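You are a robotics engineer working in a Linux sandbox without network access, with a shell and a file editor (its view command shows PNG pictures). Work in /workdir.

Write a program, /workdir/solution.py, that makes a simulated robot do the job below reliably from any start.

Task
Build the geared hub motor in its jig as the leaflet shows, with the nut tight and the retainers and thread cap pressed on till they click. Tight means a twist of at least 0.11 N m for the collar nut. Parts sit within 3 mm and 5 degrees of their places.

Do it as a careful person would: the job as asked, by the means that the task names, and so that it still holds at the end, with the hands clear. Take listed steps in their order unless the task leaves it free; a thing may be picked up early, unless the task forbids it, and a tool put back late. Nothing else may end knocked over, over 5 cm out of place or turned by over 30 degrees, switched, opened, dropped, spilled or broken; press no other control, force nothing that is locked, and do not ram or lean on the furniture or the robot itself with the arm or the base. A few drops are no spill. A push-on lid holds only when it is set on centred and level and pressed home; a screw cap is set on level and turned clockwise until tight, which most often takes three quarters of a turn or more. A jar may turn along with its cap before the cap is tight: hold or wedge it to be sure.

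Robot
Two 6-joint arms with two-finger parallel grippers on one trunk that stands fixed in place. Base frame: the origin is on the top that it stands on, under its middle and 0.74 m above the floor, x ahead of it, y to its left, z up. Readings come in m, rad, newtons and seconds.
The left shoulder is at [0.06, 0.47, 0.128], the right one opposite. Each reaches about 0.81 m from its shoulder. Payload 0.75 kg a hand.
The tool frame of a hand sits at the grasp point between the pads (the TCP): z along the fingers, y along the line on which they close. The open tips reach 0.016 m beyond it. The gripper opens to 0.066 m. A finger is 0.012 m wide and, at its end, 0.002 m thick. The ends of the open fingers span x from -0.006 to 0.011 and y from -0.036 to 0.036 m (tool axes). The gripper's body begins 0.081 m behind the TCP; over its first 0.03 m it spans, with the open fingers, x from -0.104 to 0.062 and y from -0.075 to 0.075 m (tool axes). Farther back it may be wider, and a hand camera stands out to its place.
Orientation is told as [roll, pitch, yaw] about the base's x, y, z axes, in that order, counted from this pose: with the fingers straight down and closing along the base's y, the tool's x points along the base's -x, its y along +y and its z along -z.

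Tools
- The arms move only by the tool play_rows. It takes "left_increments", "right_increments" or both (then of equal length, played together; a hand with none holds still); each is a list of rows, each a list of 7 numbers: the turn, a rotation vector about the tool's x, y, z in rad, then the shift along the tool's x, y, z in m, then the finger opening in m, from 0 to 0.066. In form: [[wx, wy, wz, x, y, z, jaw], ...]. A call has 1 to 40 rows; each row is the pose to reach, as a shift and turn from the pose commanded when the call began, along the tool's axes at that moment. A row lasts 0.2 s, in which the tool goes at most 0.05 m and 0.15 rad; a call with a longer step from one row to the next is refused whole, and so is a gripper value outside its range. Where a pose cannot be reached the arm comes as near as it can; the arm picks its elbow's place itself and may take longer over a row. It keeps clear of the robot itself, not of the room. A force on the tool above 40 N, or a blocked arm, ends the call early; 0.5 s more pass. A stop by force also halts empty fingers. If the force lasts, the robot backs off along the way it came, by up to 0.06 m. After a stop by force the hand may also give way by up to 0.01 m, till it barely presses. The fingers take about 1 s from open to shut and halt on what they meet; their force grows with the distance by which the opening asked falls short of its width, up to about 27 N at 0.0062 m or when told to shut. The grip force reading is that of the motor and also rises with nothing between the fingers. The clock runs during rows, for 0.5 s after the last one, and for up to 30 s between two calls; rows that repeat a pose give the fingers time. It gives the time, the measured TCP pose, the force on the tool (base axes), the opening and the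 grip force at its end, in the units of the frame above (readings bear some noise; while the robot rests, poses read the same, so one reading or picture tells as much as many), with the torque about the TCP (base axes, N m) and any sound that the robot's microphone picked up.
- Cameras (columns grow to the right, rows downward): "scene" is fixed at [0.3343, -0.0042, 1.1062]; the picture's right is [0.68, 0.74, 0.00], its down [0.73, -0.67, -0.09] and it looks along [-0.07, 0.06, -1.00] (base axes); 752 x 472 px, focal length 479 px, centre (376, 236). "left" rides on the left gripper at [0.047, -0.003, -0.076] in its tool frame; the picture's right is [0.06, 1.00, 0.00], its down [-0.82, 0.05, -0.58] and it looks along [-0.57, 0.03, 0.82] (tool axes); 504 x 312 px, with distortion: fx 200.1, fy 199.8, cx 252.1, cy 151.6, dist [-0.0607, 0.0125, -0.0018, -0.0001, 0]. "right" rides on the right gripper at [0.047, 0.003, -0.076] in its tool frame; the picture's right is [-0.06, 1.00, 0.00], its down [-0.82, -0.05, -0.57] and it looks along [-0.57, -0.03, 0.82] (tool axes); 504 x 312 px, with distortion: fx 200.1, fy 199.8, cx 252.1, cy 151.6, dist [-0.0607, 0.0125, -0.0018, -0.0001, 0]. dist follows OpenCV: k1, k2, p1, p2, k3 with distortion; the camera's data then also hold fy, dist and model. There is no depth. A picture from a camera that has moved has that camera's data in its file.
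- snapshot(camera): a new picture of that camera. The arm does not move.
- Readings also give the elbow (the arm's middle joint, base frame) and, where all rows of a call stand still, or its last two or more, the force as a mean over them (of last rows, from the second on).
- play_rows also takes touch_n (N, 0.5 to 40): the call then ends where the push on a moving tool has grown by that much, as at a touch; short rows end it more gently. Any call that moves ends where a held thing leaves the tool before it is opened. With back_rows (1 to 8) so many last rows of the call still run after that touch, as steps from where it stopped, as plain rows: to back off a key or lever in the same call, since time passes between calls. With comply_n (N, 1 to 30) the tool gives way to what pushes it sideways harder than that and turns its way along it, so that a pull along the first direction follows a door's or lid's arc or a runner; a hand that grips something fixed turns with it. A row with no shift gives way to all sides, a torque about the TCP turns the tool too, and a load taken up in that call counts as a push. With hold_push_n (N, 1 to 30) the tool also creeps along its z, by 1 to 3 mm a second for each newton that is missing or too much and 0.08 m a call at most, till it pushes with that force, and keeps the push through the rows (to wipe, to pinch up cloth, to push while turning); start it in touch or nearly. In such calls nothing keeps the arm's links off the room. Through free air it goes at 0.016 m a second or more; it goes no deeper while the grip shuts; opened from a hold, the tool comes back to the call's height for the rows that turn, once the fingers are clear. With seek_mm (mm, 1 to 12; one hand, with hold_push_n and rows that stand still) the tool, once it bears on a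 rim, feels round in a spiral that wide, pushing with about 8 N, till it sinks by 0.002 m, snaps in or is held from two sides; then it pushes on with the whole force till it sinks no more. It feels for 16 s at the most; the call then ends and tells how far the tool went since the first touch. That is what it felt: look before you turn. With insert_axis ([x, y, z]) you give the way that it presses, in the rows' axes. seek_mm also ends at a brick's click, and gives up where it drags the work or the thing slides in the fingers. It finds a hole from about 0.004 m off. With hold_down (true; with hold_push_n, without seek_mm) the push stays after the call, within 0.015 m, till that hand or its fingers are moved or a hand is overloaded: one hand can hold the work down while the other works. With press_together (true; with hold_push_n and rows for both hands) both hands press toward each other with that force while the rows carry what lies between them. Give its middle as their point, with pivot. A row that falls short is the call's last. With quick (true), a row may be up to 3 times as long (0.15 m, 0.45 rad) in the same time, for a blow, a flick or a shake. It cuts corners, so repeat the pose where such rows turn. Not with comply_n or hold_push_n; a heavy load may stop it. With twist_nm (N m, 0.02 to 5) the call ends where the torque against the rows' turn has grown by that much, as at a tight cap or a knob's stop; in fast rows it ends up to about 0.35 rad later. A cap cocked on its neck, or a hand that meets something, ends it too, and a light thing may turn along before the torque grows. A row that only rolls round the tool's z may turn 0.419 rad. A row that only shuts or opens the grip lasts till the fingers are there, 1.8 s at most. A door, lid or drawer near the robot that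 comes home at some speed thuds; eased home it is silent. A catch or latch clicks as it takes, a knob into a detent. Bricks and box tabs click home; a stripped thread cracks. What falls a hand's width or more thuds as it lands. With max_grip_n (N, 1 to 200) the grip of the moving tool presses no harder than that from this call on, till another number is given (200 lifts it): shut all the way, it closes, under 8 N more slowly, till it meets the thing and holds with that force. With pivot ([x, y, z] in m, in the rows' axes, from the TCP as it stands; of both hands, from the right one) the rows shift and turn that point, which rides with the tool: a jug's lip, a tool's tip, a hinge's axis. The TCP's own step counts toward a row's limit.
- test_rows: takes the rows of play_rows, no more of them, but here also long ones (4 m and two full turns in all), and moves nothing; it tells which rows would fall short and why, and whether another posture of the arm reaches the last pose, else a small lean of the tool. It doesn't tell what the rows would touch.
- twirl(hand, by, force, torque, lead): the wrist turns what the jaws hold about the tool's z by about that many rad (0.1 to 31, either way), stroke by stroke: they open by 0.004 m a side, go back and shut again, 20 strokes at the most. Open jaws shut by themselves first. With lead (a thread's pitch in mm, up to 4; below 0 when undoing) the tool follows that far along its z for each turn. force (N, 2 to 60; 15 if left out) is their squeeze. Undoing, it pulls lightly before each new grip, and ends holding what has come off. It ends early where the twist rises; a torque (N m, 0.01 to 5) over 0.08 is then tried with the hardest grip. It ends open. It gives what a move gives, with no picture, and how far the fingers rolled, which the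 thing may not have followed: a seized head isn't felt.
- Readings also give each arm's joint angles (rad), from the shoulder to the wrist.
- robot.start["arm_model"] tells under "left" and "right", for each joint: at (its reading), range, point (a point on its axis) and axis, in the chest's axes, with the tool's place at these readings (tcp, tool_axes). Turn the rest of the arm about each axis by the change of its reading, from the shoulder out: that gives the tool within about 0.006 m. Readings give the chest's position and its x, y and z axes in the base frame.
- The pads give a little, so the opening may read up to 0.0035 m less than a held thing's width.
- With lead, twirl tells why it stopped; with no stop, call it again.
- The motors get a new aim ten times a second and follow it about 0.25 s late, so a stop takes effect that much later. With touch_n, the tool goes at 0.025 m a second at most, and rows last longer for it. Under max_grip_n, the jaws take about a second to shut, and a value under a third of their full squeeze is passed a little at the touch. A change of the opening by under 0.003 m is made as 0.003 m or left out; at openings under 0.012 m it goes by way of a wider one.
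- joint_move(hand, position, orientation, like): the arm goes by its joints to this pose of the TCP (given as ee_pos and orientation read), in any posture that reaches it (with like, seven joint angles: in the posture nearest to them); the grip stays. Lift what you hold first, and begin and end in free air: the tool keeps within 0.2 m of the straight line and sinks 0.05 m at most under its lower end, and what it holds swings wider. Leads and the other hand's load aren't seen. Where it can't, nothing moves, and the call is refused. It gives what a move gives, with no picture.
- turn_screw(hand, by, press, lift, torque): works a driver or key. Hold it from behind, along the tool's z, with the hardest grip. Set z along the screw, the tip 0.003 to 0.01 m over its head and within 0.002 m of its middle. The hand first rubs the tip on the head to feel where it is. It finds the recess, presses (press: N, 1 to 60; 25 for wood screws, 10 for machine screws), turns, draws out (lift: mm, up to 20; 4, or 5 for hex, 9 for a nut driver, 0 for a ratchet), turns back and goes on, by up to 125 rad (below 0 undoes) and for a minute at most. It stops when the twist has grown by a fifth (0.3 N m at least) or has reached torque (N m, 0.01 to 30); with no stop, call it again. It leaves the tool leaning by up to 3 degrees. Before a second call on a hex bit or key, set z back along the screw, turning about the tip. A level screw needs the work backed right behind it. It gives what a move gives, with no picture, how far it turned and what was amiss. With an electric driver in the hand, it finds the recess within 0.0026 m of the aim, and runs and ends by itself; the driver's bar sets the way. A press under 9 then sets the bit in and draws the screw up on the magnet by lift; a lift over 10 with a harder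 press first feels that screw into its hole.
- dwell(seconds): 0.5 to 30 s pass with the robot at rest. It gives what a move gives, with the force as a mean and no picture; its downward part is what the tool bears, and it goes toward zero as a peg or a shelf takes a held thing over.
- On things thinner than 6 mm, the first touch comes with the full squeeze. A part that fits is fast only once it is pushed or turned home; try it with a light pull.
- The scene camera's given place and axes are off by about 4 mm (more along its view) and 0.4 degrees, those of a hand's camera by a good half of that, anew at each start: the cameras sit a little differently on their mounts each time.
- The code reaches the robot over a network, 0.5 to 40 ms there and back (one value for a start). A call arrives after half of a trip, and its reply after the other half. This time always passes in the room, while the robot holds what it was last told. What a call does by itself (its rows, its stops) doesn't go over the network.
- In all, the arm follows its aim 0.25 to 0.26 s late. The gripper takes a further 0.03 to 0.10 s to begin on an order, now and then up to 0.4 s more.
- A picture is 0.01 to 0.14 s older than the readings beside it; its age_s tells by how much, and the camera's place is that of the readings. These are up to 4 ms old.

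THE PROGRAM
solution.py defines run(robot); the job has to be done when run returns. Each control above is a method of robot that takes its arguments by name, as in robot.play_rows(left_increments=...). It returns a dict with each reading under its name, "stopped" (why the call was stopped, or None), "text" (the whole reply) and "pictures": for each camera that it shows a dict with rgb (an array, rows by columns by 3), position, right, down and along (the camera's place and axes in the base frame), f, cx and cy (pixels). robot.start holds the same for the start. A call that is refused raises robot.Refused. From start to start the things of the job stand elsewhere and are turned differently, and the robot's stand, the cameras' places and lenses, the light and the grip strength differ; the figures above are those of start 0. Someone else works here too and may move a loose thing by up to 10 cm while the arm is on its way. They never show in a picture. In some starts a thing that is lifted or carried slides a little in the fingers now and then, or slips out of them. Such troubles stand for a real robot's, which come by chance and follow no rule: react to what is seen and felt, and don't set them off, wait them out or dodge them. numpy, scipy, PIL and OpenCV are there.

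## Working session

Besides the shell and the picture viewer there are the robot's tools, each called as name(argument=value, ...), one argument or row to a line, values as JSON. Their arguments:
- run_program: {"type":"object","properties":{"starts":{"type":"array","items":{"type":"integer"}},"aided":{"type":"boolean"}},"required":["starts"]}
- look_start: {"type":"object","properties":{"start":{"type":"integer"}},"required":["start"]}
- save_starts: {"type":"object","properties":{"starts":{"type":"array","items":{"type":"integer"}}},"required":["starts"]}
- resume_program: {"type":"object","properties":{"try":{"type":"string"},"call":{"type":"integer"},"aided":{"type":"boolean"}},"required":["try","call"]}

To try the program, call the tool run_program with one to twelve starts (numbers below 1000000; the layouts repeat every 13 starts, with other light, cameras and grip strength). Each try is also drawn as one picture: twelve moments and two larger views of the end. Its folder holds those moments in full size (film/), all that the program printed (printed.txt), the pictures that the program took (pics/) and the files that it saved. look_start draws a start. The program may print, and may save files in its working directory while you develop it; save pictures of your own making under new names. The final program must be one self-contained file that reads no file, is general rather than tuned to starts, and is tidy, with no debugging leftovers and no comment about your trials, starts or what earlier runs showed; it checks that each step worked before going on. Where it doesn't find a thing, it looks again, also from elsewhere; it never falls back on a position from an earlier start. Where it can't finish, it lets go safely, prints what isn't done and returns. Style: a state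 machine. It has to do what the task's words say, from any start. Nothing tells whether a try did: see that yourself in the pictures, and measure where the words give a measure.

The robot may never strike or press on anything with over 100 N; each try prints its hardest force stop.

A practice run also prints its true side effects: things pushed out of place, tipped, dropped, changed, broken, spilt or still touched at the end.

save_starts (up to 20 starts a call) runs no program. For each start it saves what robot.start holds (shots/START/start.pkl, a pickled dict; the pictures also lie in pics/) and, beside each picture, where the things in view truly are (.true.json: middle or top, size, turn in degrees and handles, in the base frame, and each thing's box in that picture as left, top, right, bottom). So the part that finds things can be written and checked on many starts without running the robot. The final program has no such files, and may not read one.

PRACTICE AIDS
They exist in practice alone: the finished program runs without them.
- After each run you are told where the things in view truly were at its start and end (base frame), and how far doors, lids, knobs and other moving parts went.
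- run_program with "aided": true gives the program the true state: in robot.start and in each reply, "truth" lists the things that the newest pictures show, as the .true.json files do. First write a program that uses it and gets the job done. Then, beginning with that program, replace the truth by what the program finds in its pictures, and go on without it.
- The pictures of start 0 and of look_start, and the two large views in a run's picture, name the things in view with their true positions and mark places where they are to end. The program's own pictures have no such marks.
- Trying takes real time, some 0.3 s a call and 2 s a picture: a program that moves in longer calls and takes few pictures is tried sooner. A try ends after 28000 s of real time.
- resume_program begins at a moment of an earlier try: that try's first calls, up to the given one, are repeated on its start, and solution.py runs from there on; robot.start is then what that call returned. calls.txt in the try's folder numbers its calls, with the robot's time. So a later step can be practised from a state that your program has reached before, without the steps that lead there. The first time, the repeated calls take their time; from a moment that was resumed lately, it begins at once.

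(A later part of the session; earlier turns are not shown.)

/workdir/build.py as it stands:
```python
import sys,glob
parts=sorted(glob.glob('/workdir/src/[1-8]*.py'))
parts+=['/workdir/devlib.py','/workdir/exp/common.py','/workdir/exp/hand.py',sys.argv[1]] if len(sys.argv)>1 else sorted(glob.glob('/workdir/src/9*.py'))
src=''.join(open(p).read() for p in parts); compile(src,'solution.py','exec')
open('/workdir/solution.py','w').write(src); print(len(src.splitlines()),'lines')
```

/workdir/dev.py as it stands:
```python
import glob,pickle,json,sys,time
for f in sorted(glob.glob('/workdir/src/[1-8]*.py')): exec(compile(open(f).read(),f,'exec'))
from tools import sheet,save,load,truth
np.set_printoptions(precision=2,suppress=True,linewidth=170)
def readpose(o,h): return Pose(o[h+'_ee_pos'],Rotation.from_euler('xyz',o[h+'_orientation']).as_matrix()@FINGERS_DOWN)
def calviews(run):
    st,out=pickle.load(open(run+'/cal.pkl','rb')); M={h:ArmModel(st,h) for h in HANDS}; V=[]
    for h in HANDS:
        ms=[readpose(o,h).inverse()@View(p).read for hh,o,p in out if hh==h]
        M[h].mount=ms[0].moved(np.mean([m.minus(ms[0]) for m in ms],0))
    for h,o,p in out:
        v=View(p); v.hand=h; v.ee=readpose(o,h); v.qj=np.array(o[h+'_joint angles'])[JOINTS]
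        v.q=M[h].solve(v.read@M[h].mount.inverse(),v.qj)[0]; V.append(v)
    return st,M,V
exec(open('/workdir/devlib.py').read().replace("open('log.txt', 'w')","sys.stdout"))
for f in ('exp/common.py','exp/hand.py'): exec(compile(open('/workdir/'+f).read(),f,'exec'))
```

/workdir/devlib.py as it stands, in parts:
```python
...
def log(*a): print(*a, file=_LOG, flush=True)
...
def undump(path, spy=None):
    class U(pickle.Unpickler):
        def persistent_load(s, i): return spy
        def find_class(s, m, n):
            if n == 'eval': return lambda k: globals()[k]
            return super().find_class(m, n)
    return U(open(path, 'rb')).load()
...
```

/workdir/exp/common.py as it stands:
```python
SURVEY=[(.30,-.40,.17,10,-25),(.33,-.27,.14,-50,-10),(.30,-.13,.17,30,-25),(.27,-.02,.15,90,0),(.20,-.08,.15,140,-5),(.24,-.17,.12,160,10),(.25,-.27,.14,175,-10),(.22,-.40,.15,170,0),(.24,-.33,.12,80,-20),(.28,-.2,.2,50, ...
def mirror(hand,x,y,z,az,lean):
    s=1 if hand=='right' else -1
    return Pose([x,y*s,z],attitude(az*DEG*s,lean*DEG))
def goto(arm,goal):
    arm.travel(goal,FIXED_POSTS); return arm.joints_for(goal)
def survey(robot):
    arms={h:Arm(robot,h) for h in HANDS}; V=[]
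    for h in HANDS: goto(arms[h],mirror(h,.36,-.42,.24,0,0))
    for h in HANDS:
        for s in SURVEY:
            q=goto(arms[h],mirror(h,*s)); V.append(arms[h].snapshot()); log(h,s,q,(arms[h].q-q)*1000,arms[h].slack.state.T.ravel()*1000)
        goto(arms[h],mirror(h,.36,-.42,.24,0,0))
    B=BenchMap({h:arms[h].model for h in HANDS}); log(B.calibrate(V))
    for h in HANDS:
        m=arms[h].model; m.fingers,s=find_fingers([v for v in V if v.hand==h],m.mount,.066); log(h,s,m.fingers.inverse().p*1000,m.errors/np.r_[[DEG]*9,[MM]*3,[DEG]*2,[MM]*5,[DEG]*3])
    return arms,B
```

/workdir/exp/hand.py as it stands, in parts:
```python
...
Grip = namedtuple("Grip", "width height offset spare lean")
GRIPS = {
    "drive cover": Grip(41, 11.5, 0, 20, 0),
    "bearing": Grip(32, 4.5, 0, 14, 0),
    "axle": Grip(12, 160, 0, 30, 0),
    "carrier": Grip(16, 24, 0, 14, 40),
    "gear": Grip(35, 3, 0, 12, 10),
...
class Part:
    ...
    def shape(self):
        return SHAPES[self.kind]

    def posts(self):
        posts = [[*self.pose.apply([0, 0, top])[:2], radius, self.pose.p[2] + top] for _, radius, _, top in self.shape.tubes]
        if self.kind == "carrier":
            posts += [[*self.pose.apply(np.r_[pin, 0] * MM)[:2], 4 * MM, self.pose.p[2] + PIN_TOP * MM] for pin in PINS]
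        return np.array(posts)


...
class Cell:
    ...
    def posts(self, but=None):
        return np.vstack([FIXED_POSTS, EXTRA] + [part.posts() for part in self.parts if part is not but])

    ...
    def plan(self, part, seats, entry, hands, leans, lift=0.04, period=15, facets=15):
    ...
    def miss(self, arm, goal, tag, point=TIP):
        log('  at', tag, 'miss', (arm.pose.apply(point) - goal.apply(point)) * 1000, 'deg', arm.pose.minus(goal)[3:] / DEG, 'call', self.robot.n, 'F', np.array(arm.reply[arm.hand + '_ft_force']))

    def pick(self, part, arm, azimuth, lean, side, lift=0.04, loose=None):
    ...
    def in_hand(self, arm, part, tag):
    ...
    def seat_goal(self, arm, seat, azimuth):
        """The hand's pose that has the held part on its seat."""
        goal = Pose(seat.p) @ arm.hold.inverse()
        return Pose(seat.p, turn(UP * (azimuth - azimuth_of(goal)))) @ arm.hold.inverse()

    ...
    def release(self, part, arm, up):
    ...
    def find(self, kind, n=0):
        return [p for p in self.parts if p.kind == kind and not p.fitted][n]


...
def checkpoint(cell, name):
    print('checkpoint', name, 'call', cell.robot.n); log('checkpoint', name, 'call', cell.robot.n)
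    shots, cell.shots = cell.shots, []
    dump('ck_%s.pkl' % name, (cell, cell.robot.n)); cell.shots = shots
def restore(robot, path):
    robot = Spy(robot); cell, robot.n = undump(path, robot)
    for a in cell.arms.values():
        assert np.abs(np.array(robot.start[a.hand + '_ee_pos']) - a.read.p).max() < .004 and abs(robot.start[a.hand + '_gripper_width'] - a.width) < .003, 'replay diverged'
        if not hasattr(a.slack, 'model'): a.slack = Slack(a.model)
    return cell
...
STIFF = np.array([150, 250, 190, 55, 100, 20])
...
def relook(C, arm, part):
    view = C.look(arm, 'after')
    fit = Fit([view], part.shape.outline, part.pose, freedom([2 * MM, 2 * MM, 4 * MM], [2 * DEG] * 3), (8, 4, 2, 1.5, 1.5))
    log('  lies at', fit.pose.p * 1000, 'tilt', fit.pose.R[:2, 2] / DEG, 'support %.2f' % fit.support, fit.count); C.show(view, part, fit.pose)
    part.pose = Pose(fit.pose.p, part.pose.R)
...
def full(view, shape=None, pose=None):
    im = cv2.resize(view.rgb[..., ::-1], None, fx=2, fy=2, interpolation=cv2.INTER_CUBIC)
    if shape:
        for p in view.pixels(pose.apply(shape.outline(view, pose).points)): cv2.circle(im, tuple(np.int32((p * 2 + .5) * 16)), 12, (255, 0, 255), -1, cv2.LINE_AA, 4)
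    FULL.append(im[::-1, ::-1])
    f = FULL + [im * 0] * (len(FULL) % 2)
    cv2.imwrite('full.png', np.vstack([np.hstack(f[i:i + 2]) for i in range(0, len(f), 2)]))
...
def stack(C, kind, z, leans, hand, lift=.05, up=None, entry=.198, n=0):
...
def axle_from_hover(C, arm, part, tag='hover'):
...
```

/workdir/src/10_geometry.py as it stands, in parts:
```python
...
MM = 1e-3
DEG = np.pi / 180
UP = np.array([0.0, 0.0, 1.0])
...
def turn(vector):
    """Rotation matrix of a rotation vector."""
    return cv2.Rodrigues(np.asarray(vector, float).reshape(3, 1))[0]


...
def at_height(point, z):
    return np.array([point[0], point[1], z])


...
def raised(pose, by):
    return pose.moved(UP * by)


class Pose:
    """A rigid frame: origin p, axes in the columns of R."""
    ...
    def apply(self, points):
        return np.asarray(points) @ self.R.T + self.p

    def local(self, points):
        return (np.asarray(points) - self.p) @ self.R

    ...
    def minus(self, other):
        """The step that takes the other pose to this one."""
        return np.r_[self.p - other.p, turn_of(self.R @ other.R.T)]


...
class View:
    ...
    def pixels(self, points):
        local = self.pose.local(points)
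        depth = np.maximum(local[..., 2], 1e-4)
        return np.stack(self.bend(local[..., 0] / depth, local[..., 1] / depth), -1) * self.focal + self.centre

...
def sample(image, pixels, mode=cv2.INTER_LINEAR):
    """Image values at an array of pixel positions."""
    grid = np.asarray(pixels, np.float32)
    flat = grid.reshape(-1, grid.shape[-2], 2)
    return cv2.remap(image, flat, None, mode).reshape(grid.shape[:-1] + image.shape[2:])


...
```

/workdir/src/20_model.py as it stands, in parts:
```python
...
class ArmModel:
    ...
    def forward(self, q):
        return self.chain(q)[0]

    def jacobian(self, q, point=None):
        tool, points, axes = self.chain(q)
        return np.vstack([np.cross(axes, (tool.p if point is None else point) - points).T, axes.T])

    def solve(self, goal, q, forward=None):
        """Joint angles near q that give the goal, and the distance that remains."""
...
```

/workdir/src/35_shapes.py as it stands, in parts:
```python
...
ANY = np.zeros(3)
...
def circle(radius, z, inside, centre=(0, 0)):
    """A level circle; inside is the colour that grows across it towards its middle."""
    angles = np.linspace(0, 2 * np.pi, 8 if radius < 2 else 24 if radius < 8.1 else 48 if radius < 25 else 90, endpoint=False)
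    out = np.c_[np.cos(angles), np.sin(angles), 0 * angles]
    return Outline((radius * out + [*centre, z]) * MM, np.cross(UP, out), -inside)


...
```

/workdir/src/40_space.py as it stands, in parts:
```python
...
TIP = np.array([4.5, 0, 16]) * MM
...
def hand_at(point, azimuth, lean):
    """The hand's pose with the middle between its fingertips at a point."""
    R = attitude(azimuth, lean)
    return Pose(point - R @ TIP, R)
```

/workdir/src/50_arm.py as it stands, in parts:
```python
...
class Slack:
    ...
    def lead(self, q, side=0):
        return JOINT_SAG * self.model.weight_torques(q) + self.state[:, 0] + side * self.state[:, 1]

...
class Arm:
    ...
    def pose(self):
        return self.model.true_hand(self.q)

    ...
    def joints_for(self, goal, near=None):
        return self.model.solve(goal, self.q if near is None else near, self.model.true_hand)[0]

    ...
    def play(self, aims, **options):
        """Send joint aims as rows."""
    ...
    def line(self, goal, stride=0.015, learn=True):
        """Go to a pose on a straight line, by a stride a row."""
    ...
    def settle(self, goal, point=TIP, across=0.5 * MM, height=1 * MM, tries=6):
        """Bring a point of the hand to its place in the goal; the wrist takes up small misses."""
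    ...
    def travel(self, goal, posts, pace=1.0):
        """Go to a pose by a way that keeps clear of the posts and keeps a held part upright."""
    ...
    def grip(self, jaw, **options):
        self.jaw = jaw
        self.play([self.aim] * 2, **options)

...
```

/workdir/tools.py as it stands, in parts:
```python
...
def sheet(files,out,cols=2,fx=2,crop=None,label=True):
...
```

```bash
cd /workdir; grep -v "look " runs/030_start0/log.txt | cut -c1-150 | sed -n '14,200p'
```

```text
  at near miss [-0.37 -0.44 -0.32] deg [-0.04 -0.24 -0.16] call 478 F [-0.2 -0.8 -1. ]
  at near miss [-0.37 -0.44 -0.32] deg [-0.04 -0.24 -0.16] call 478 F [-0.2 -0.8 -1. ]
  at down 59 miss [ 1.55  0.31 -1.77] deg [0.18 0.2  0.21] call 479 F [ 1.8 -6.1  0.4]
  at down 39 miss [ 0.11  0.23 -2.21] deg [0.37 0.   0.27] call 480 F [ 1.9 -6.7  0.1]
  at down 19 miss [ 1.05  0.39 -1.71] deg [-0.07 -0.13  0.22] call 481 F [ 1.7 -6.  -0.2]
  at down -4 miss [ 0.71 -0.03  4.65] deg [-0.17 -0.03 -0.02] call 482 F [-0.6  2.9 12.2]
  part z [169.34  38.96 134.05] None 
  lies at [167.83  39.34 133.87] tilt [ 0.48 -0.12] support 0.56 157
checkpoint top_cover call 486
axle [168.63  39.   198.  ] [168.74  39.04 198.  ] 0.8154761904761905
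plan bearing left lean 0 side 1 take 45 put 345 merits 0.87 1.86 0.1 s
  fit [-1.14 -1.42  0.    0.    0.    0.  ] support 0.93 144
  at above miss [0.68 0.83 0.53] deg [0.22 0.02 0.06] call 494 F [ 0.3 -0.8  1.8]
  at above miss [0.13 0.12 0.32] deg [ 0.14 -0.07  0.06] call 495 F [-1.1  0.8 -0.6]
  at grasp miss [ 0.11  0.58 -0.49] deg [-0.02  0.07 -0.02] call 496 F [-1.3 -0.5  1.9]
  at grasp miss [ 0.11  0.58 -0.49] deg [-0.02  0.07 -0.02] call 496 F [-1.3 -0.5  1.9]
  at shut miss [ 0.22  0.71 -1.19] deg [ 0.02  0.03 -0.13] call 497 F [ 0.3  0.8 10.1]
  width 30.8 force 27.0
  fit [-0.19 -0.13  0.    0.    0.    0.  ] support 0.79 123
  in hand [ 0.15  0.03 -0.2 ] [-0.13  0.39  0.01] support 0.81 123 width 30.8
checkpoint bearing_held call 501
TRIAL 0 0
  in hand [-0.08 -0.03 -0.16] [-0.03 -0.55 -0.01] support 0.82 123 width 30.8
  axle top [168.4   39.69 198.  ] moved [-0.34  0.65  0.  ] support 0.48 80
    12 [-0.21 -1.98 10.53] tilt [ 0.11 -0.06] F [ 3.06 -6.01  1.4 ] w 30.8
    3 [ 1.5  -0.78  2.28] tilt [-0.12  0.05] F [ 3.39 -5.3   0.7 ] w 30.8
    settled [-0.15 -0.14  3.01] tilt [-0.   -0.12] F [ 3.36 -5.21  0.9 ] w 30.8
    -1 [ 0.23 -0.32 -1.7 ] tilt [-0.   -0.12] F [ 3.32 -5.43  1.  ] w 30.8
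    -5 [ 0.1  -0.16 -2.05] tilt [-0.18  0.28] F [ 3.61 -5.35  4.2 ] w 30.8
    -12 [ 0.16 -1.37 -6.12] tilt [-0.37  0.67] F [-0.69 -0.91 14.7 ] w 30.8
  in hand [0.22 0.05 0.03] [-0.14  0.93  0.02] support 0.77 123 width 30.8
    seen [-0.03 -1.26 -6.16] tilt [0.56 0.53] F [-0.69 -0.91 14.7 ] w 30.8
TRIAL 1 0
  in hand [0.01 0.01 0.02] [0.03 0.13 0.  ] support 0.79 123 width 30.6
  axle top [168.61  39.47 198.  ] moved [ 0.21 -0.22 -0.  ] support 0.75 76
    12 [ 1.2   0.07 11.94] tilt [-0.05  0.24] F [ 3.4  -5.72  1.4 ] w 30.6
    3 [ 1.32 -0.18  4.14] tilt [-0.04  0.02] F [-0.81 -0.84  1.1 ] w 30.6
    settled [ 1.32 -0.18  4.14] tilt [-0.04  0.02] F [-0.81 -0.84  1.1 ] w 30.6
    -1 [ 0.89 -0.13 -1.05] tilt [ 0.08 -0.03] F [ 2.51 -5.12  1.3 ] w 30.6
    -5 [ 0.35 -0.28 -2.21] tilt [-0.16  0.36] F [ 1.7  -4.41  4.5 ] w 30.6
    -12 [ 0.16 -1.   -6.39] tilt [-0.35  0.92] F [ 0.18 -0.68 14.7 ] w 30.8
  in hand [ 0.01  0.05 -0.02] [-0.21  0.08  0.02] support 0.80 123 width 30.8
    seen [ 0.17 -0.95 -6.37] tilt [-0.28  0.71] F [ 0.18 -0.68 14.7 ] w 30.8
TRIAL -1 0
  in hand [ 0.04 -0.02 -0.06] [ 0.03 -0.06 -0.01] support 0.84 123 width 30.8
  axle top [168.69  39.26 198.  ] moved [ 0.08 -0.22 -0.  ] support 0.63 84
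    12 [-2.12 -0.44 10.8 ] tilt [0.07 0.11] F [ 2.4  -5.47  2.2 ] w 30.8
    3 [-1.36 -0.01  4.37] tilt [-0.05  0.17] F [ 1.31 -4.51  0.9 ] w 30.8
    settled [-1.36 -0.01  4.37] tilt [-0.05  0.17] F [ 1.31 -4.51  0.9 ] w 30.8
    -1 [-0.53 -0.63 -0.73] tilt [-0.04  0.06] F [ 0.15 -0.17  0.7 ] w 30.8
    -5 [-0.61 -0.21 -2.08] tilt [-0.21  0.34] F [ 1.8 -4.8  4.8] w 30.8
    -12 [-0.32 -1.09 -5.96] tilt [-0.46  0.85] F [ 0.67  0.59 11.5 ] w 30.8
  in hand [-0.02  0.01 -0.16] [-0.26  0.51 -0.  ] support 0.81 123 width 30.8
    seen [-0.3  -1.06 -5.82] tilt [0.04 0.59] F [ 0.67  0.59 11.5 ] w 30.8
TRIAL 0 1.5
  in hand [ 0.03  0.02 -0.06] [-0.11 -0.06  0.01] support 0.82 123 width 30.8
  axle top [168.69  39.31 198.  ] moved [-0.01  0.06  0.  ] support 0.68 78
    12 [ 1.41  0.17 10.34] tilt [ 0.22 -0.14] F [ 3.18 -5.67  1.7 ] w 30.8
    3 [0.11 0.99 2.81] tilt [ 0.1  -0.15] F [ 2.47 -5.34  1.5 ] w 30.8
    settled [0.01 1.22 2.09] tilt [-0.06 -0.27] F [ 0.91 -0.69  0.4 ] w 30.8
    -1 [-0.26  1.39  0.64] tilt [-0.2   0.36] F [ 2.21 -5.93  2.7 ] w 30.8
    -5 [-0.67  0.39 -1.71] tilt [-0.32  0.64] F [ 0.83 -1.95 10.  ] w 30.8
    -12 [ 0.07 -0.52 -3.78] tilt [-0.61  0.92] F [-0.86  0.49 11.1 ] w 30.8
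  in hand [ 0.65 -0.05  1.46] [-0.09  0.84 -0.04] support 0.83 124 width 30.8
    seen [-0.52 -0.59 -5.27] tilt [0.23 0.83] F [-0.86  0.49 11.1 ] w 30.8
TRIAL 0 -1.5
  in hand [ 0.76 -0.08  0.87] [ 0.34  1.57 -0.05] support 0.69 126 width 30.8
  axle top [168.63  39.84 198.  ] moved [-0.05  0.53 -0.  ] support 0.81 76
    12 [ 0.75 -1.38 11.48] tilt [0.03 0.01] F [ 2.1  -5.13  1.7 ] w 30.8
    3 [ 0.46 -2.37  3.15] tilt [-0.04  0.12] F [ 2.78 -5.36  1.5 ] w 30.8
    settled [ 0.43 -0.86  3.14] tilt [-0.2  -0.18] F [-1.33  1.09 -2.3 ] w 30.8
    -1 [-1.01 -0.8  -0.12] tilt [0.09 0.01] F [ 0.84 -3.5   6.6 ] w 30.8
    -5 [-0.98 -1.36 -2.18] tilt [-0.15  0.11] F [-0.27  0.24  7.2 ] w 30.8
    -12 [-0.94 -2.04 -4.21] tilt [-0.16  0.69] F [-0.57  0.98 14.7 ] w 30.8
  in hand [-0.18 -0.02  0.31] [-0.    0.17 -0.01] support 0.75 126 width 30.8
    seen [-0.72 -2.05 -4.5 ] tilt [0.01 0.68] F [-0.57  0.98 14.7 ] w 30.8
TRIAL 2 0
  in hand [ 0.77 -0.06  0.98] [ 0.14  0.91 -0.05] support 0.71 126 width 30.8
  axle top [168.8  39.2 198. ] moved [ 0.16 -0.64  0.  ] support 0.63 81
    12 [ 1.64 -1.36 11.58] tilt [-0.03 -0.07] F [ 3.39 -5.3   1.6 ] w 30.8
    3 [ 1.37 -0.55  3.91] tilt [0.2 0. ] F [ 1.85 -6.13  1.6 ] w 30.8
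    settled [ 1.64 -0.05  3.92] tilt [0.2 0. ] F [-0.88  1.73 -0.7 ] w 30.8
    -1 [ 2.29 -0.04  4.02] tilt [-0.27  0.39] F [ 2.64 -4.06  5.3 ] w 30.8
    -5 [ 4.12  0.03 -2.52] tilt [-0.44  0.5 ] F [ 1.12 -1.87  8.4 ] w 30.8
    -12 [ 4.69 -0.62 -5.9 ] tilt [-0.75  1.  ] F [ 2.39 -1.95 14.6 ] w 30.8
  in hand [-0.03 -0.01 -0.1 ] [ 0.01  1.31 -0.01] support 0.03 127 width 30.8
    seen [ 4.71 -0.62 -5.8 ] tilt [0.56 1.  ] F [ 2.39 -1.95 14.6 ] w 30.8
TRIAL -2 0
  in hand [-0.17 -0.01 -0.39] [-0.04  3.35 -0.01] support 0.02 126 width 30.8
  axle top [168.58  39.07 198.  ] moved [-0.21 -0.13  0.  ] support 0.75 84
    12 [-1.53 -0.28 11.56] tilt [0.1  0.08] F [ 2.18 -5.83  1.2 ] w 30.8
    3 [-1.94  0.02 10.63] tilt [-0.56  0.9 ] F [ 2.12 -3.68  6.5 ] w 30.8
    settled [-0.58  1.44  2.17] tilt [-0.12 -0.44] F [-0.53  3.9  -1.1 ] w 30.8
    -1 [-0.08  0.11  1.5 ] tilt [-0.31  0.23] F [ 4.39 -4.    4.4 ] w 30.8
    -5 [ 1.26 -0.72 -5.79] tilt [-0.3  -0.04] F [ 1.37 -0.46 12.5 ] w 30.8
    -12 [ 0.99 -0.06 -5.39] tilt [-0.8   0.72] F [ 3.26 -3.27  9.1 ] w 30.8
  in hand [ 2.58  0.08 -2.23] [ 0.63 30.2  -0.23] support 0.66 122 width 30.8
    seen [-1.94  0.05 -3.66] tilt [28.13  1.38] F [ 3.26 -3.27  9.1 ] w 30.8
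TRIAL 0 0
  in hand [0.06 0.   0.12] [ 0.08  0.65 -0.05] support 0.70 122 width 30.8
  axle top [167.54  39.72 198.  ] moved [-1.04  0.64 -0.  ] support 0.87 84
    12 [-2.68 -1.76 11.66] tilt [0.3  0.22] F [ 0.97 -5.54  0.  ] w 30.8
    3 [ 1.31 -0.31  1.88] tilt [-0.1  -0.36] F [-0.34  0.12  1.7 ] w 30.8
    settled [0.47 0.01 2.91] tilt [-0.43 -0.04] F [-0.82 -0.43 -1.1 ] w 30.8
    -1 [ 0.77 -0.54 -0.34] tilt [-0.07  0.21] F [ 1.08 -5.2   0.  ] w 30.8
    -5 [ 0.69 -1.4  -1.71] tilt [-0.49  0.19] F [-1.41  1.38  5.  ] w 30.8
    -12 [ 2.07 -2.52 -2.59] tilt [-1.02  0.48] F [-3.27  1.4  15.4 ] w 30.8
  in hand [-0.23  0.05 -0.22] [-0.38  0.55  0.32] support 0.87 122 width 30.8
    seen [ 2.1  -2.47 -2.27] tilt [-0.48 -0.02] F [-3.27  1.4  15.4 ] w 30.8
```

View /workdir/runs/030_start0/tiles.png

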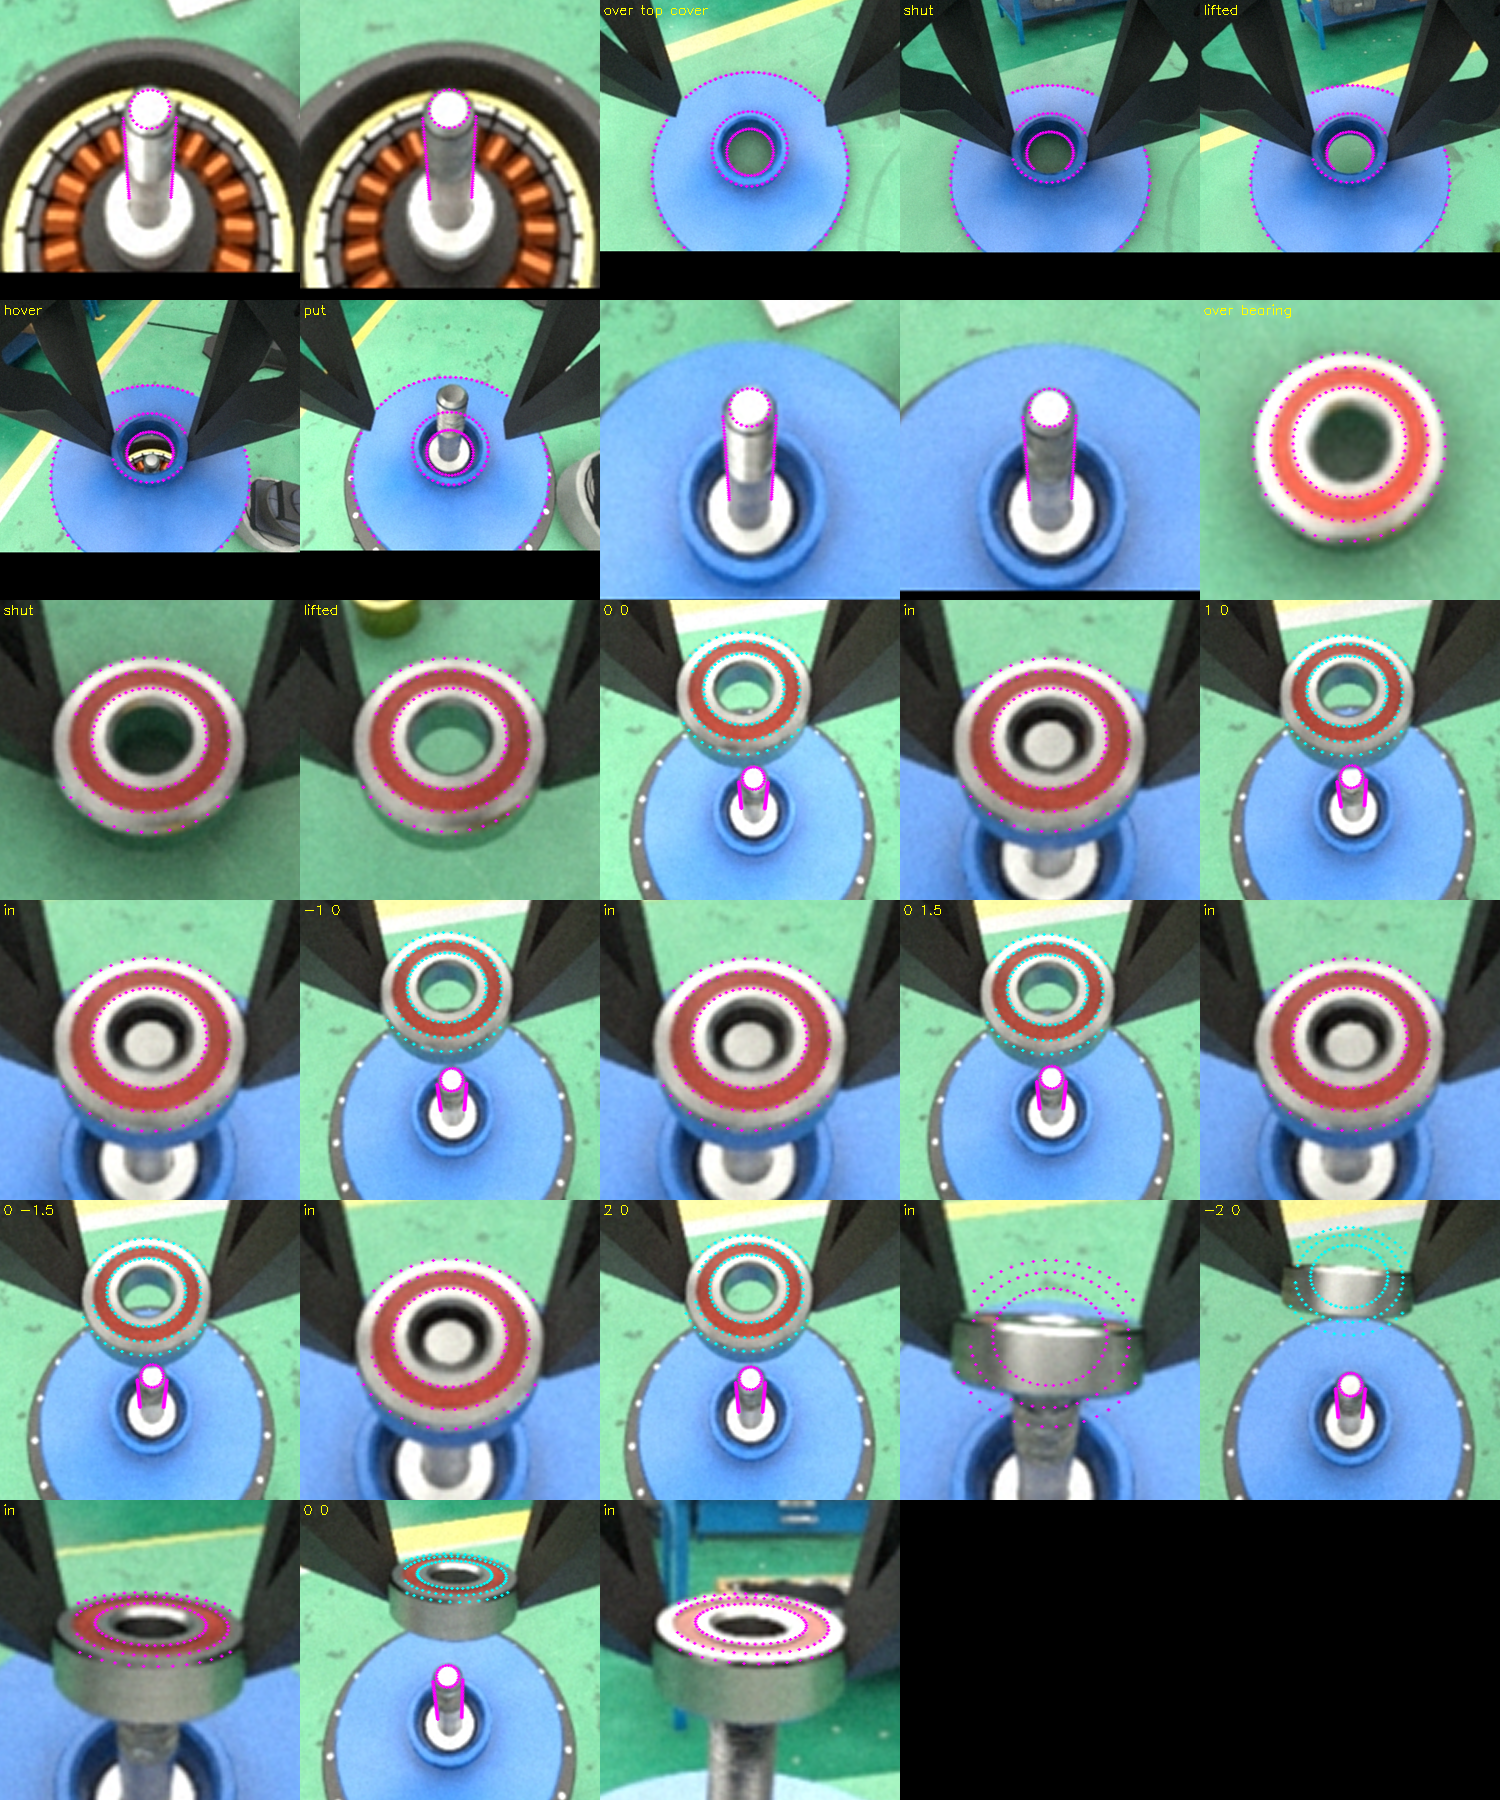

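```bash
cd /workdir; grep -A32 "plan stator" runs/025_start0/log.txt | grep -E "near|down|part z|in hand" | cut -c1-150; echo; grep -A40 "plan carrier" runs/021_start0/log.txt | grep -E "near|down|part z|in hand" | cut -c1-150; echo; grep -A40 "plan bearing" runs/028_start0/log.txt | grep -E "near|down|part z|in hand" | cut -c1-150; grep -A40 "plan axle" runs/015_start0/log.txt | grep -E "near|down|part z|in hand" | cut -c1-150
```

```text
  in hand [-0.36  0.06  0.09] [-0.25 -1.31 -0.02] support 0.69 133 width 25.6
  in hand [ 0.02 -0.02  0.06] [0.09 0.1  0.  ] support 0.67 133 width 25.6
  at near miss [ 0.64 -0.47 -3.53] deg [0.16 0.09 0.16] call 404 F [ 1.6 -6.4 -2. ]
  at near miss [ 0.36  0.52 -1.39] deg [ 0.44 -0.06 -0.07] call 406 F [-0.3  0.5 -6.1]
  at down 91 miss [-0.35  0.27 -0.46] deg [ 0.13 -0.03 -0.1 ] call 407 F [ 1.3 -9.  -3.1]
  at down 71 miss [-0.34 -0.6  -0.7 ] deg [ 0.12  0.03 -0.04] call 408 F [ 2.5 -7.2 -3.9]
  at down 51 miss [-0.96 -0.78 -0.13] deg [ 0.08  0.14 -0.03] call 409 F [ 1.2 -7.8 -4.7]
  at down 31 miss [-1.15 -0.98  0.7 ] deg [-0.13  0.07  0.02] call 410 F [ 1.1 -7.2 -4.7]
  at down 11 miss [-1.06 -1.54  1.47] deg [-0.13  0.07  0.02] call 411 F [-1.6  0.  -4.4]
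  at down -4 miss [-1.   -1.94  4.16] deg [-0.13  0.06 -0.06] call 412 F [-1.7  0.1  4.3]
  part z [169.61  39.16 101.16] None 

  in hand [-0.34 -0.04 -0.42] [ 0.03 -0.61 -0.25] support 0.69 202 width 16.4
  in hand [ 0.07  0.06 -0.2 ] [-0.06  0.04  0.13] support 0.67 201 width 16.4
  at near miss [-0.13  0.6  -2.13] deg [-0.01  0.03 -0.04] call 165 F [ 0.3  0.4 -1.9]
  at near miss [-0.15  0.36 -0.48] deg [ 0.1  -0.17 -0.32] call 167 F [ 0.2  1.4 -4.1]
  at down 129 miss [-0.41 -0.39  1.19] deg [ 0.08 -0.07 -0.05] call 168 F [ 0.2  0.4 -2.3]
  at down 109 miss [ 0.28 -0.28  1.06] deg [ 0.03 -0.14  0.12] call 169 F [ 1.  -0.3 -2.4]
  at down 89 miss [0.7  0.29 0.75] deg [ 0.1  -0.26  0.06] call 170 F [-0.5 -0.5 -3.1]
  at down 69 miss [ 0.75 -0.29  1.32] deg [ 0.1  -0.25  0.  ] call 171 F [-1.3  0.4 -2.1]
  at down 49 miss [0.73 0.41 1.  ] deg [ 0.09 -0.42 -0.25] call 172 F [ 0.2  0.1 -2.7]
  at down 29 miss [0.5  0.44 1.53] deg [-0.02 -0.49 -0.02] call 173 F [-0.2 -0.2 -1.7]
  at down 9 miss [0.77 0.81 1.15] deg [-0.05 -0.4   0.01] call 174 F [-0.1 -0.4 -0.8]
  at down -4 miss [1.36 1.95 4.48] deg [ 0.33 -0.53 -0.09] call 175 F [-1.6 -3.5  6. ]
  part z [168.78  40.64  63.48] None 

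  in hand [ 0.16 -0.   -0.12] [-0.05  0.62 -0.  ] support 0.85 124 width 30.4
  in hand [ 0.06 -0.01 -0.17] [ 0.05 -0.04 -0.  ] support 0.80 124 width 30.4
  at near miss [0.14 0.02 1.03] deg [-0.03 -0.09 -0.22] call 500 F [ 1.4 -0.6  0.8]
  at near miss [0.14 0.02 1.03] deg [-0.03 -0.09 -0.22] call 500 F [ 1.4 -0.6  0.8]
  at down 51 miss [ 0.32 -0.35  3.97] deg [-0.4  -0.25 -0.19] call 501 F [ 1.4 -5.4  5.9]
  at down 31 miss [ 0.63 -2.1  11.37] deg [-1.1  -0.42 -0.13] call 502 F [-0.3 -0.1 14. ]
  in hand [-0.    0.03 -0.25] [ 0.33  9.63 -0.02] support 0.20 125 width 30.6
  in hand [ 1.32  0.01 -0.27] [-0.01  0.46  0.01] support 0.97 171 width 11.2
  in hand [ 0.12 -0.06 -0.07] [ 0.02 -0.02 -0.  ] support 0.94 171 width 11.2
  in hand [ 8.21 -0.49 -1.18] [0.2  2.93 0.72] support 0.86 162 width 11.2
  at near miss [-2.16  1.18 -0.77] deg [-0.06  0.1   0.61] call 128 F [0.  7.2 2.8]
  at near miss [ 2.56 -1.22  0.67] deg [-0.33 -0.52  0.  ] call 134 F [-1.  -2.2 -4.4]
  at down 45 miss [ 1.24  0.65 -2.85] deg [-0.28 -0.19  0.11] call 135 F [1.8 5.9 1.9]
  at down 25 miss [ 0.22  0.81 -3.56] deg [-0.35  0.08  0.14] call 136 F [2.4 7.4 1.6]
  at down 5 miss [ 0.33  2.44 -2.84] deg [-0.06 -0.03  0.08] call 137 F [1.3 7.6 0.8]
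  at down -6 miss [0.46 6.19 8.16] deg [ 1.14 -0.19  0.25] call 138 F [0.1 5.1 6.9]
  part z [168.11  45.1   15.16] None 
```

```bash
cd /workdir; cat > t13.py <<'E'
from dev import *
import tools
S=undump('runs/030_start0/shots.pkl')
ims=[]
for i,(v,k,p) in enumerate(S):
    if k=='bearing': print(i,v.tag,p.p*1000)
def crop(v,c,r,size=480):
    u=v.pixels(c); rr=r*200/v.pose.local(c)[2]
    g=np.stack(np.meshgrid(np.linspace(rr,-rr,size),np.linspace(rr,-rr,size)),-1)+u
    return sample(v.rgb,g,cv2.INTER_LANCZOS4)[...,::-1].copy(),u,rr
B=[s for s in S if s[1]=='bearing' and s[0].tag=='in']
for v,k,p in [B[0],B[3],B[5],B[6],B[7]]+[s for s in S if s[0].tag=='put']:
    top=np.array([.1686,.0394,.198])
    im,u,rr=crop(v,top-UP*.008,.024)
    for z,r in ((198,4.4),(195,5.9),(172,5.9)):
        for q in v.pixels(circle(r,z,ANY).points+[.1686,.0394,0]): cv2.circle(im,tuple(np.int32((rr-(q-u))/2/rr*479*16)),16,(255,0,255),-1,cv2.LINE_AA,4)
    ims.append(im)
tools.sheet(ims,'v/a.png',3,1)
E
python t13.py
```

```text
5 over bearing [174.86 168.58   0.  ]
6 shut [174.68 168.46   0.  ]
7 lifted [175.45 167.95  39.85]
8 0 0 [167.83  42.52 264.96]
9 in [168.38  38.44 191.55]
10 1 0 [167.81  39.95 263.17]
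11 in [168.58  38.47 191.51]
12 -1 0 [169.83  39.72 261.49]
13 in [168.08  38.28 191.83]
14 0 1.5 [167.22  40.64 263.29]
15 in [168.1   38.72 192.42]
16 0 -1.5 [167.44  42.09 260.45]
17 in [167.4   37.89 193.1 ]
18 2 0 [166.98  39.87 262.18]
19 in [173.16  37.36 191.93]
20 -2 0 [170.71  39.2  264.12]
21 in [166.61  39.69 194.06]
22 0 0 [159.19  38.6  259.38]
23 in [169.14  36.42 195.48]
```

View /workdir/v/a.png

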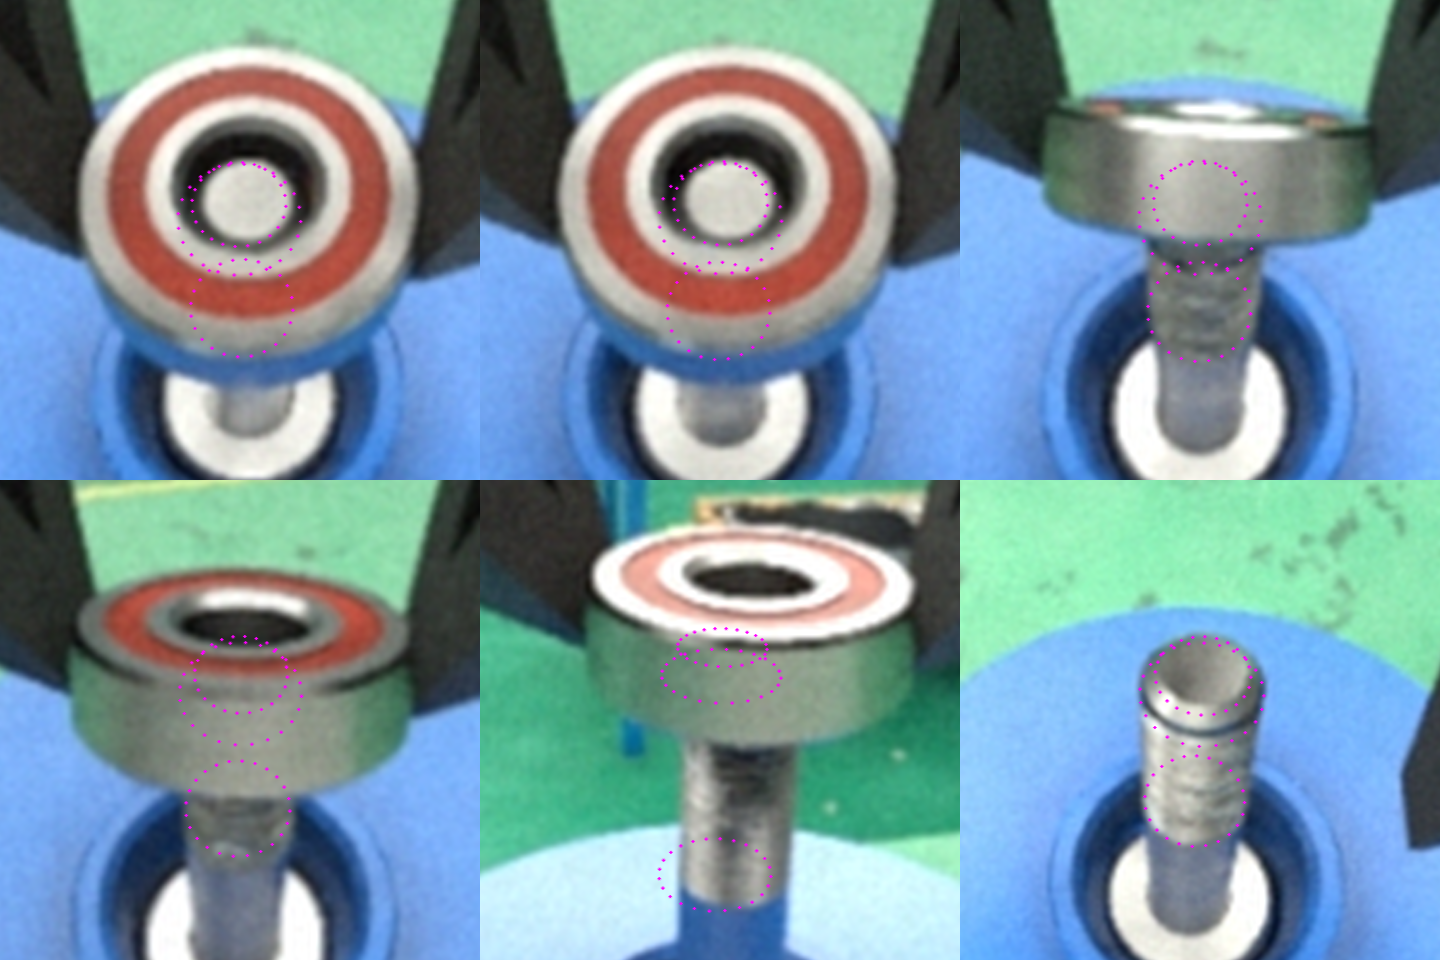

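```bash
cd /workdir
sed -n '/down -6/,$p' runs/015_start0/log.txt | cut -c1-140 | head -20
cat >> exp/hand.py <<'E'
def shove(C, arm, goal, point, floor, most, home=12):
    """push a point of the hand straight down from goal to the floor height"""
    force, fix, stride, heard = 0.0, np.zeros(6), 0, None
    for _ in range(30):
        z = arm.pose.apply(point)[2]
        here = raised(goal, z - goal.apply(point)[2]); to = raised(here, -np.clip(z - floor, 0, stride))
        q = arm.joints_for(to); J = arm.model.jacobian(q, arm.model.forward(q).apply(point))
        miss = np.r_[here.apply(point) - arm.pose.apply(point), here.minus(arm.pose)[3:]]
        fix += 0.5 * np.linalg.solve(J, miss)
        force += 0 if stride else 4
        aim = q + arm.slack.lead(q, np.sign(np.linalg.solve(J, [0, 0, -1, 0, 0, 0])) * [0, 1, 1, 0, 0, 0]) + fix - J[2] * force / STIFF
        arm.play([*np.linspace(arm.aim, aim, 4 if stride else 3)[1:], aim])
        now = arm.pose.apply(point); heard = arm.reply.get('heard')
        log('   shove f %.0f z %.1f' % (force, now[2] * 1000), 'xy', (now - goal.apply(point))[:2] * 1000, 'deg', arm.pose.minus(goal)[3:] / DEG, 'F', np.array(arm.reply[arm.hand + '_ft_force']), heard)
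        stride = 5 * MM if z - now[2] > 1.2 * MM and now[2] > floor + 1.5 * MM else 0
        if heard or (not stride and force >= (home if now[2] < floor + 1 * MM else most)): break
    ease = arm.q + arm.slack.lead(arm.q)
    arm.play([(arm.aim + ease) / 2, ease]); C.miss(arm, goal, 'eased', point)
    return now[2], heard
def thread(C, kind, seat_z, width, leans=(0,), depth=8*MM, hand='left', free=False, pick=True, most=28):
    arm=C.arms[hand]; p=C.find(kind); ax=[q for q in C.parts if q.kind=='axle'][0]; top=ax.pose.apply([0,0,.186])
    if pick:
        arm,lean,side,a1,C.a2=C.plan(p,Pose(at_height(top,.190)),.198,[hand],leans,lift=.04)
        C.pick(p,arm,a1,lean,side,lift=.04); full(C.shots[-3][0],p.shape,C.shots[-3][2])
        arm.travel(C.seat_goal(arm,Pose(top+UP*.06),C.a2),C.posts(p),.7)
    a2=C.a2; top=axle_from_hover(C,arm,p); goal=C.seat_goal(arm,Pose(top),a2); A=turn(UP*a2)
    def rep(tag):
        h=arm.pose@arm.hold; log('   ',tag,(h.p-top)@A*1000,'tilt',h.R[:,2]@A[:,:2]/DEG,'F',np.array(arm.reply[hand+'_ft_force'])@A,'w %.1f'%(arm.width*1000))
    arm.line(raised(goal,.012),.012); rep('12'); arm.line(raised(goal,.003),.003); rep('3')
    arm.settle(raised(goal,.003),arm.hold.p,across=.5*MM,height=2*MM); rep('settled')
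    for h in [-2*MM,-6*MM,-10*MM]+list(np.arange(-.016,seat_z-top[2]-.008,-.008)):
        arm.line(raised(goal,h),.002,learn=False); rep('%.0f'%(h*1000))
        if (arm.pose@arm.hold).p[2]-top[2]-h>3.5*MM: break
    p.pose=arm.pose@arm.hold; C.in_hand(arm,p,'in')
    ease=arm.q+arm.slack.lead(arm.q); arm.play([ease]); C.release(p,arm,.015)
    z=p.pose.p[2]+p.shape.height; g=hand_at(at_height(top,z+4*MM),a2,0)
    arm.line(raised(g,.004),.006); arm.grip(width); arm.settle(g,across=.7*MM,height=2*MM); C.miss(arm,g,'ready')
    arm.line(raised(g,-4*MM),.003,learn=False)
    z,heard=shove(C,arm,g,TIP,seat_z+p.shape.height,most)
    arm.grip(width+.01); arm.line(hand_at(at_height(top,.21),a2,0),.012); p.pose=Pose(at_height(top,z-p.shape.height)); relook(C,arm,p); p.fitted=True; full(C.shots[-1][0],p.shape,C.shots[-1][2])
    checkpoint(C,kind)
E
cat > exp/e19.py <<'E'
@guarded
def run(robot,box):
    C=restore(robot,'/workdir/runs/030_start0/ck_bearing_held.pkl'); box.append(C); arm=C.arms['left']
    GRIPS['bearing']=Grip(32,1.5,0,14,0); GRIPS['seal']=Grip(36,1.5,0,14,0); GRIPS['spacer']=Grip(20,2,0,14,0)
    thread(C,'bearing',.1394,.019,pick=False)
    thread(C,'seal',.1494,.019,leans=(0,-15,15))
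    thread(C,'spacer',.158,.015,leans=(0,-15,15),most=12)
E
python build.py exp/e19.py
```

```text
  at down -6 miss [0.46 6.19 8.16] deg [ 1.14 -0.19  0.25] call 138 F [0.1 5.1 6.9]
  part z [168.11  45.1   15.16] None 
  look side n71 jump [ 0.04 -0.3   0.16 -0.32  0.65 -0.17] left [-0.01 -0.05  0.07]
  look put n121 jump [-0.01 -0.02  0.27  1.06 -0.25  0.18] left [-0.02 -0.    0.2 ]
  lies at [167.69  40.12  12.58] tilt [-0.03 -0.95] support 0.88 210
  look side n67 jump [ 0.16 -0.12  0.12 -0.05  0.43 -0.42] left [ 0.04 -0.01  0.08]
checkpoint axle call 143
1409 lines
```

resume_program(
  try="030_start0",
  call=501,
)

```text
start 0: the program ran to its end; ended at 844 s after 119 calls; force stops 0; side effects: none; picture: runs/031_start0/film.png
truly, at the start (base frame, m): drive cover middle [0.31, -0.119, 0.009], turned 90.0 degrees; sealed bearing middle [0.157, -0.111, 0.005], turned 121.0 degrees; long axle middle [0.065, -0.235, 0.101], turned 90.0 degrees; planet carrier middle [0.295, -0.278, 0.019], turned 61.0 degrees; planet gear middle [0.158, -0.186, 0.006], turned 77.0 degrees; planet gear middle [0.198, -0.254, 0.006], turned 71.0 degrees; planet gear middle [0.101, -0.345, 0.006], turned 58.0 degrees; rotor bell middle [0.065, -0.15, 0.034], turned 90.0 degrees; small stator middle [0.3, 0.19, 0.019], turned 85.0 degrees; hub shell middle [0.013, 0.153, 0.046], turned 70.0 degrees; top cover middle [0.309, 0.307, 0.008], turned 93.0 degrees; sealed bearing middle [0.178, 0.17, 0.005], turned 122.0 degrees; dust seal middle [0.206, 0.344, 0.005], turned 107.0 degrees; brass spacer middle [0.208, 0.233, 0.007], turned 60.0 degrees; thick washer middle [0.2, 0.425, 0.016], turned 90.0 degrees; gear retainer middle [0.272, 0.124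, 0.005], turned 80.0 degrees
truly, at the end (base frame, m): long axle middle [0.17, 0.04, 0.105], turned 89.0 degrees; hub shell middle [0.17, 0.04, 0.091], turned 70.0 degrees; top cover middle [0.17, 0.039, 0.141], turned 48.0 degrees; sealed bearing middle [0.17, 0.039, 0.144], turned 62.0 degrees; dust seal middle [0.145, 0.081, 0.144], turned -15.0 degrees; brass spacer middle [0.161, 0.068, 0.156], turned 1.0 degrees; thick washer middle [0.2, 0.425, 0.016], turned 90.0 degrees; collar nut middle [0.136, 0.363, 0.007], turned 84.0 degrees; thread cap middle [0.233, 0.479, 0.007], turned 112.0 degrees; leaflet middle [-0.194, 0.021, 0.133], turned 90.0 degrees
checkpoint bearing call 537
checkpoint seal call 570
checkpoint spacer call 620
calls 620
```

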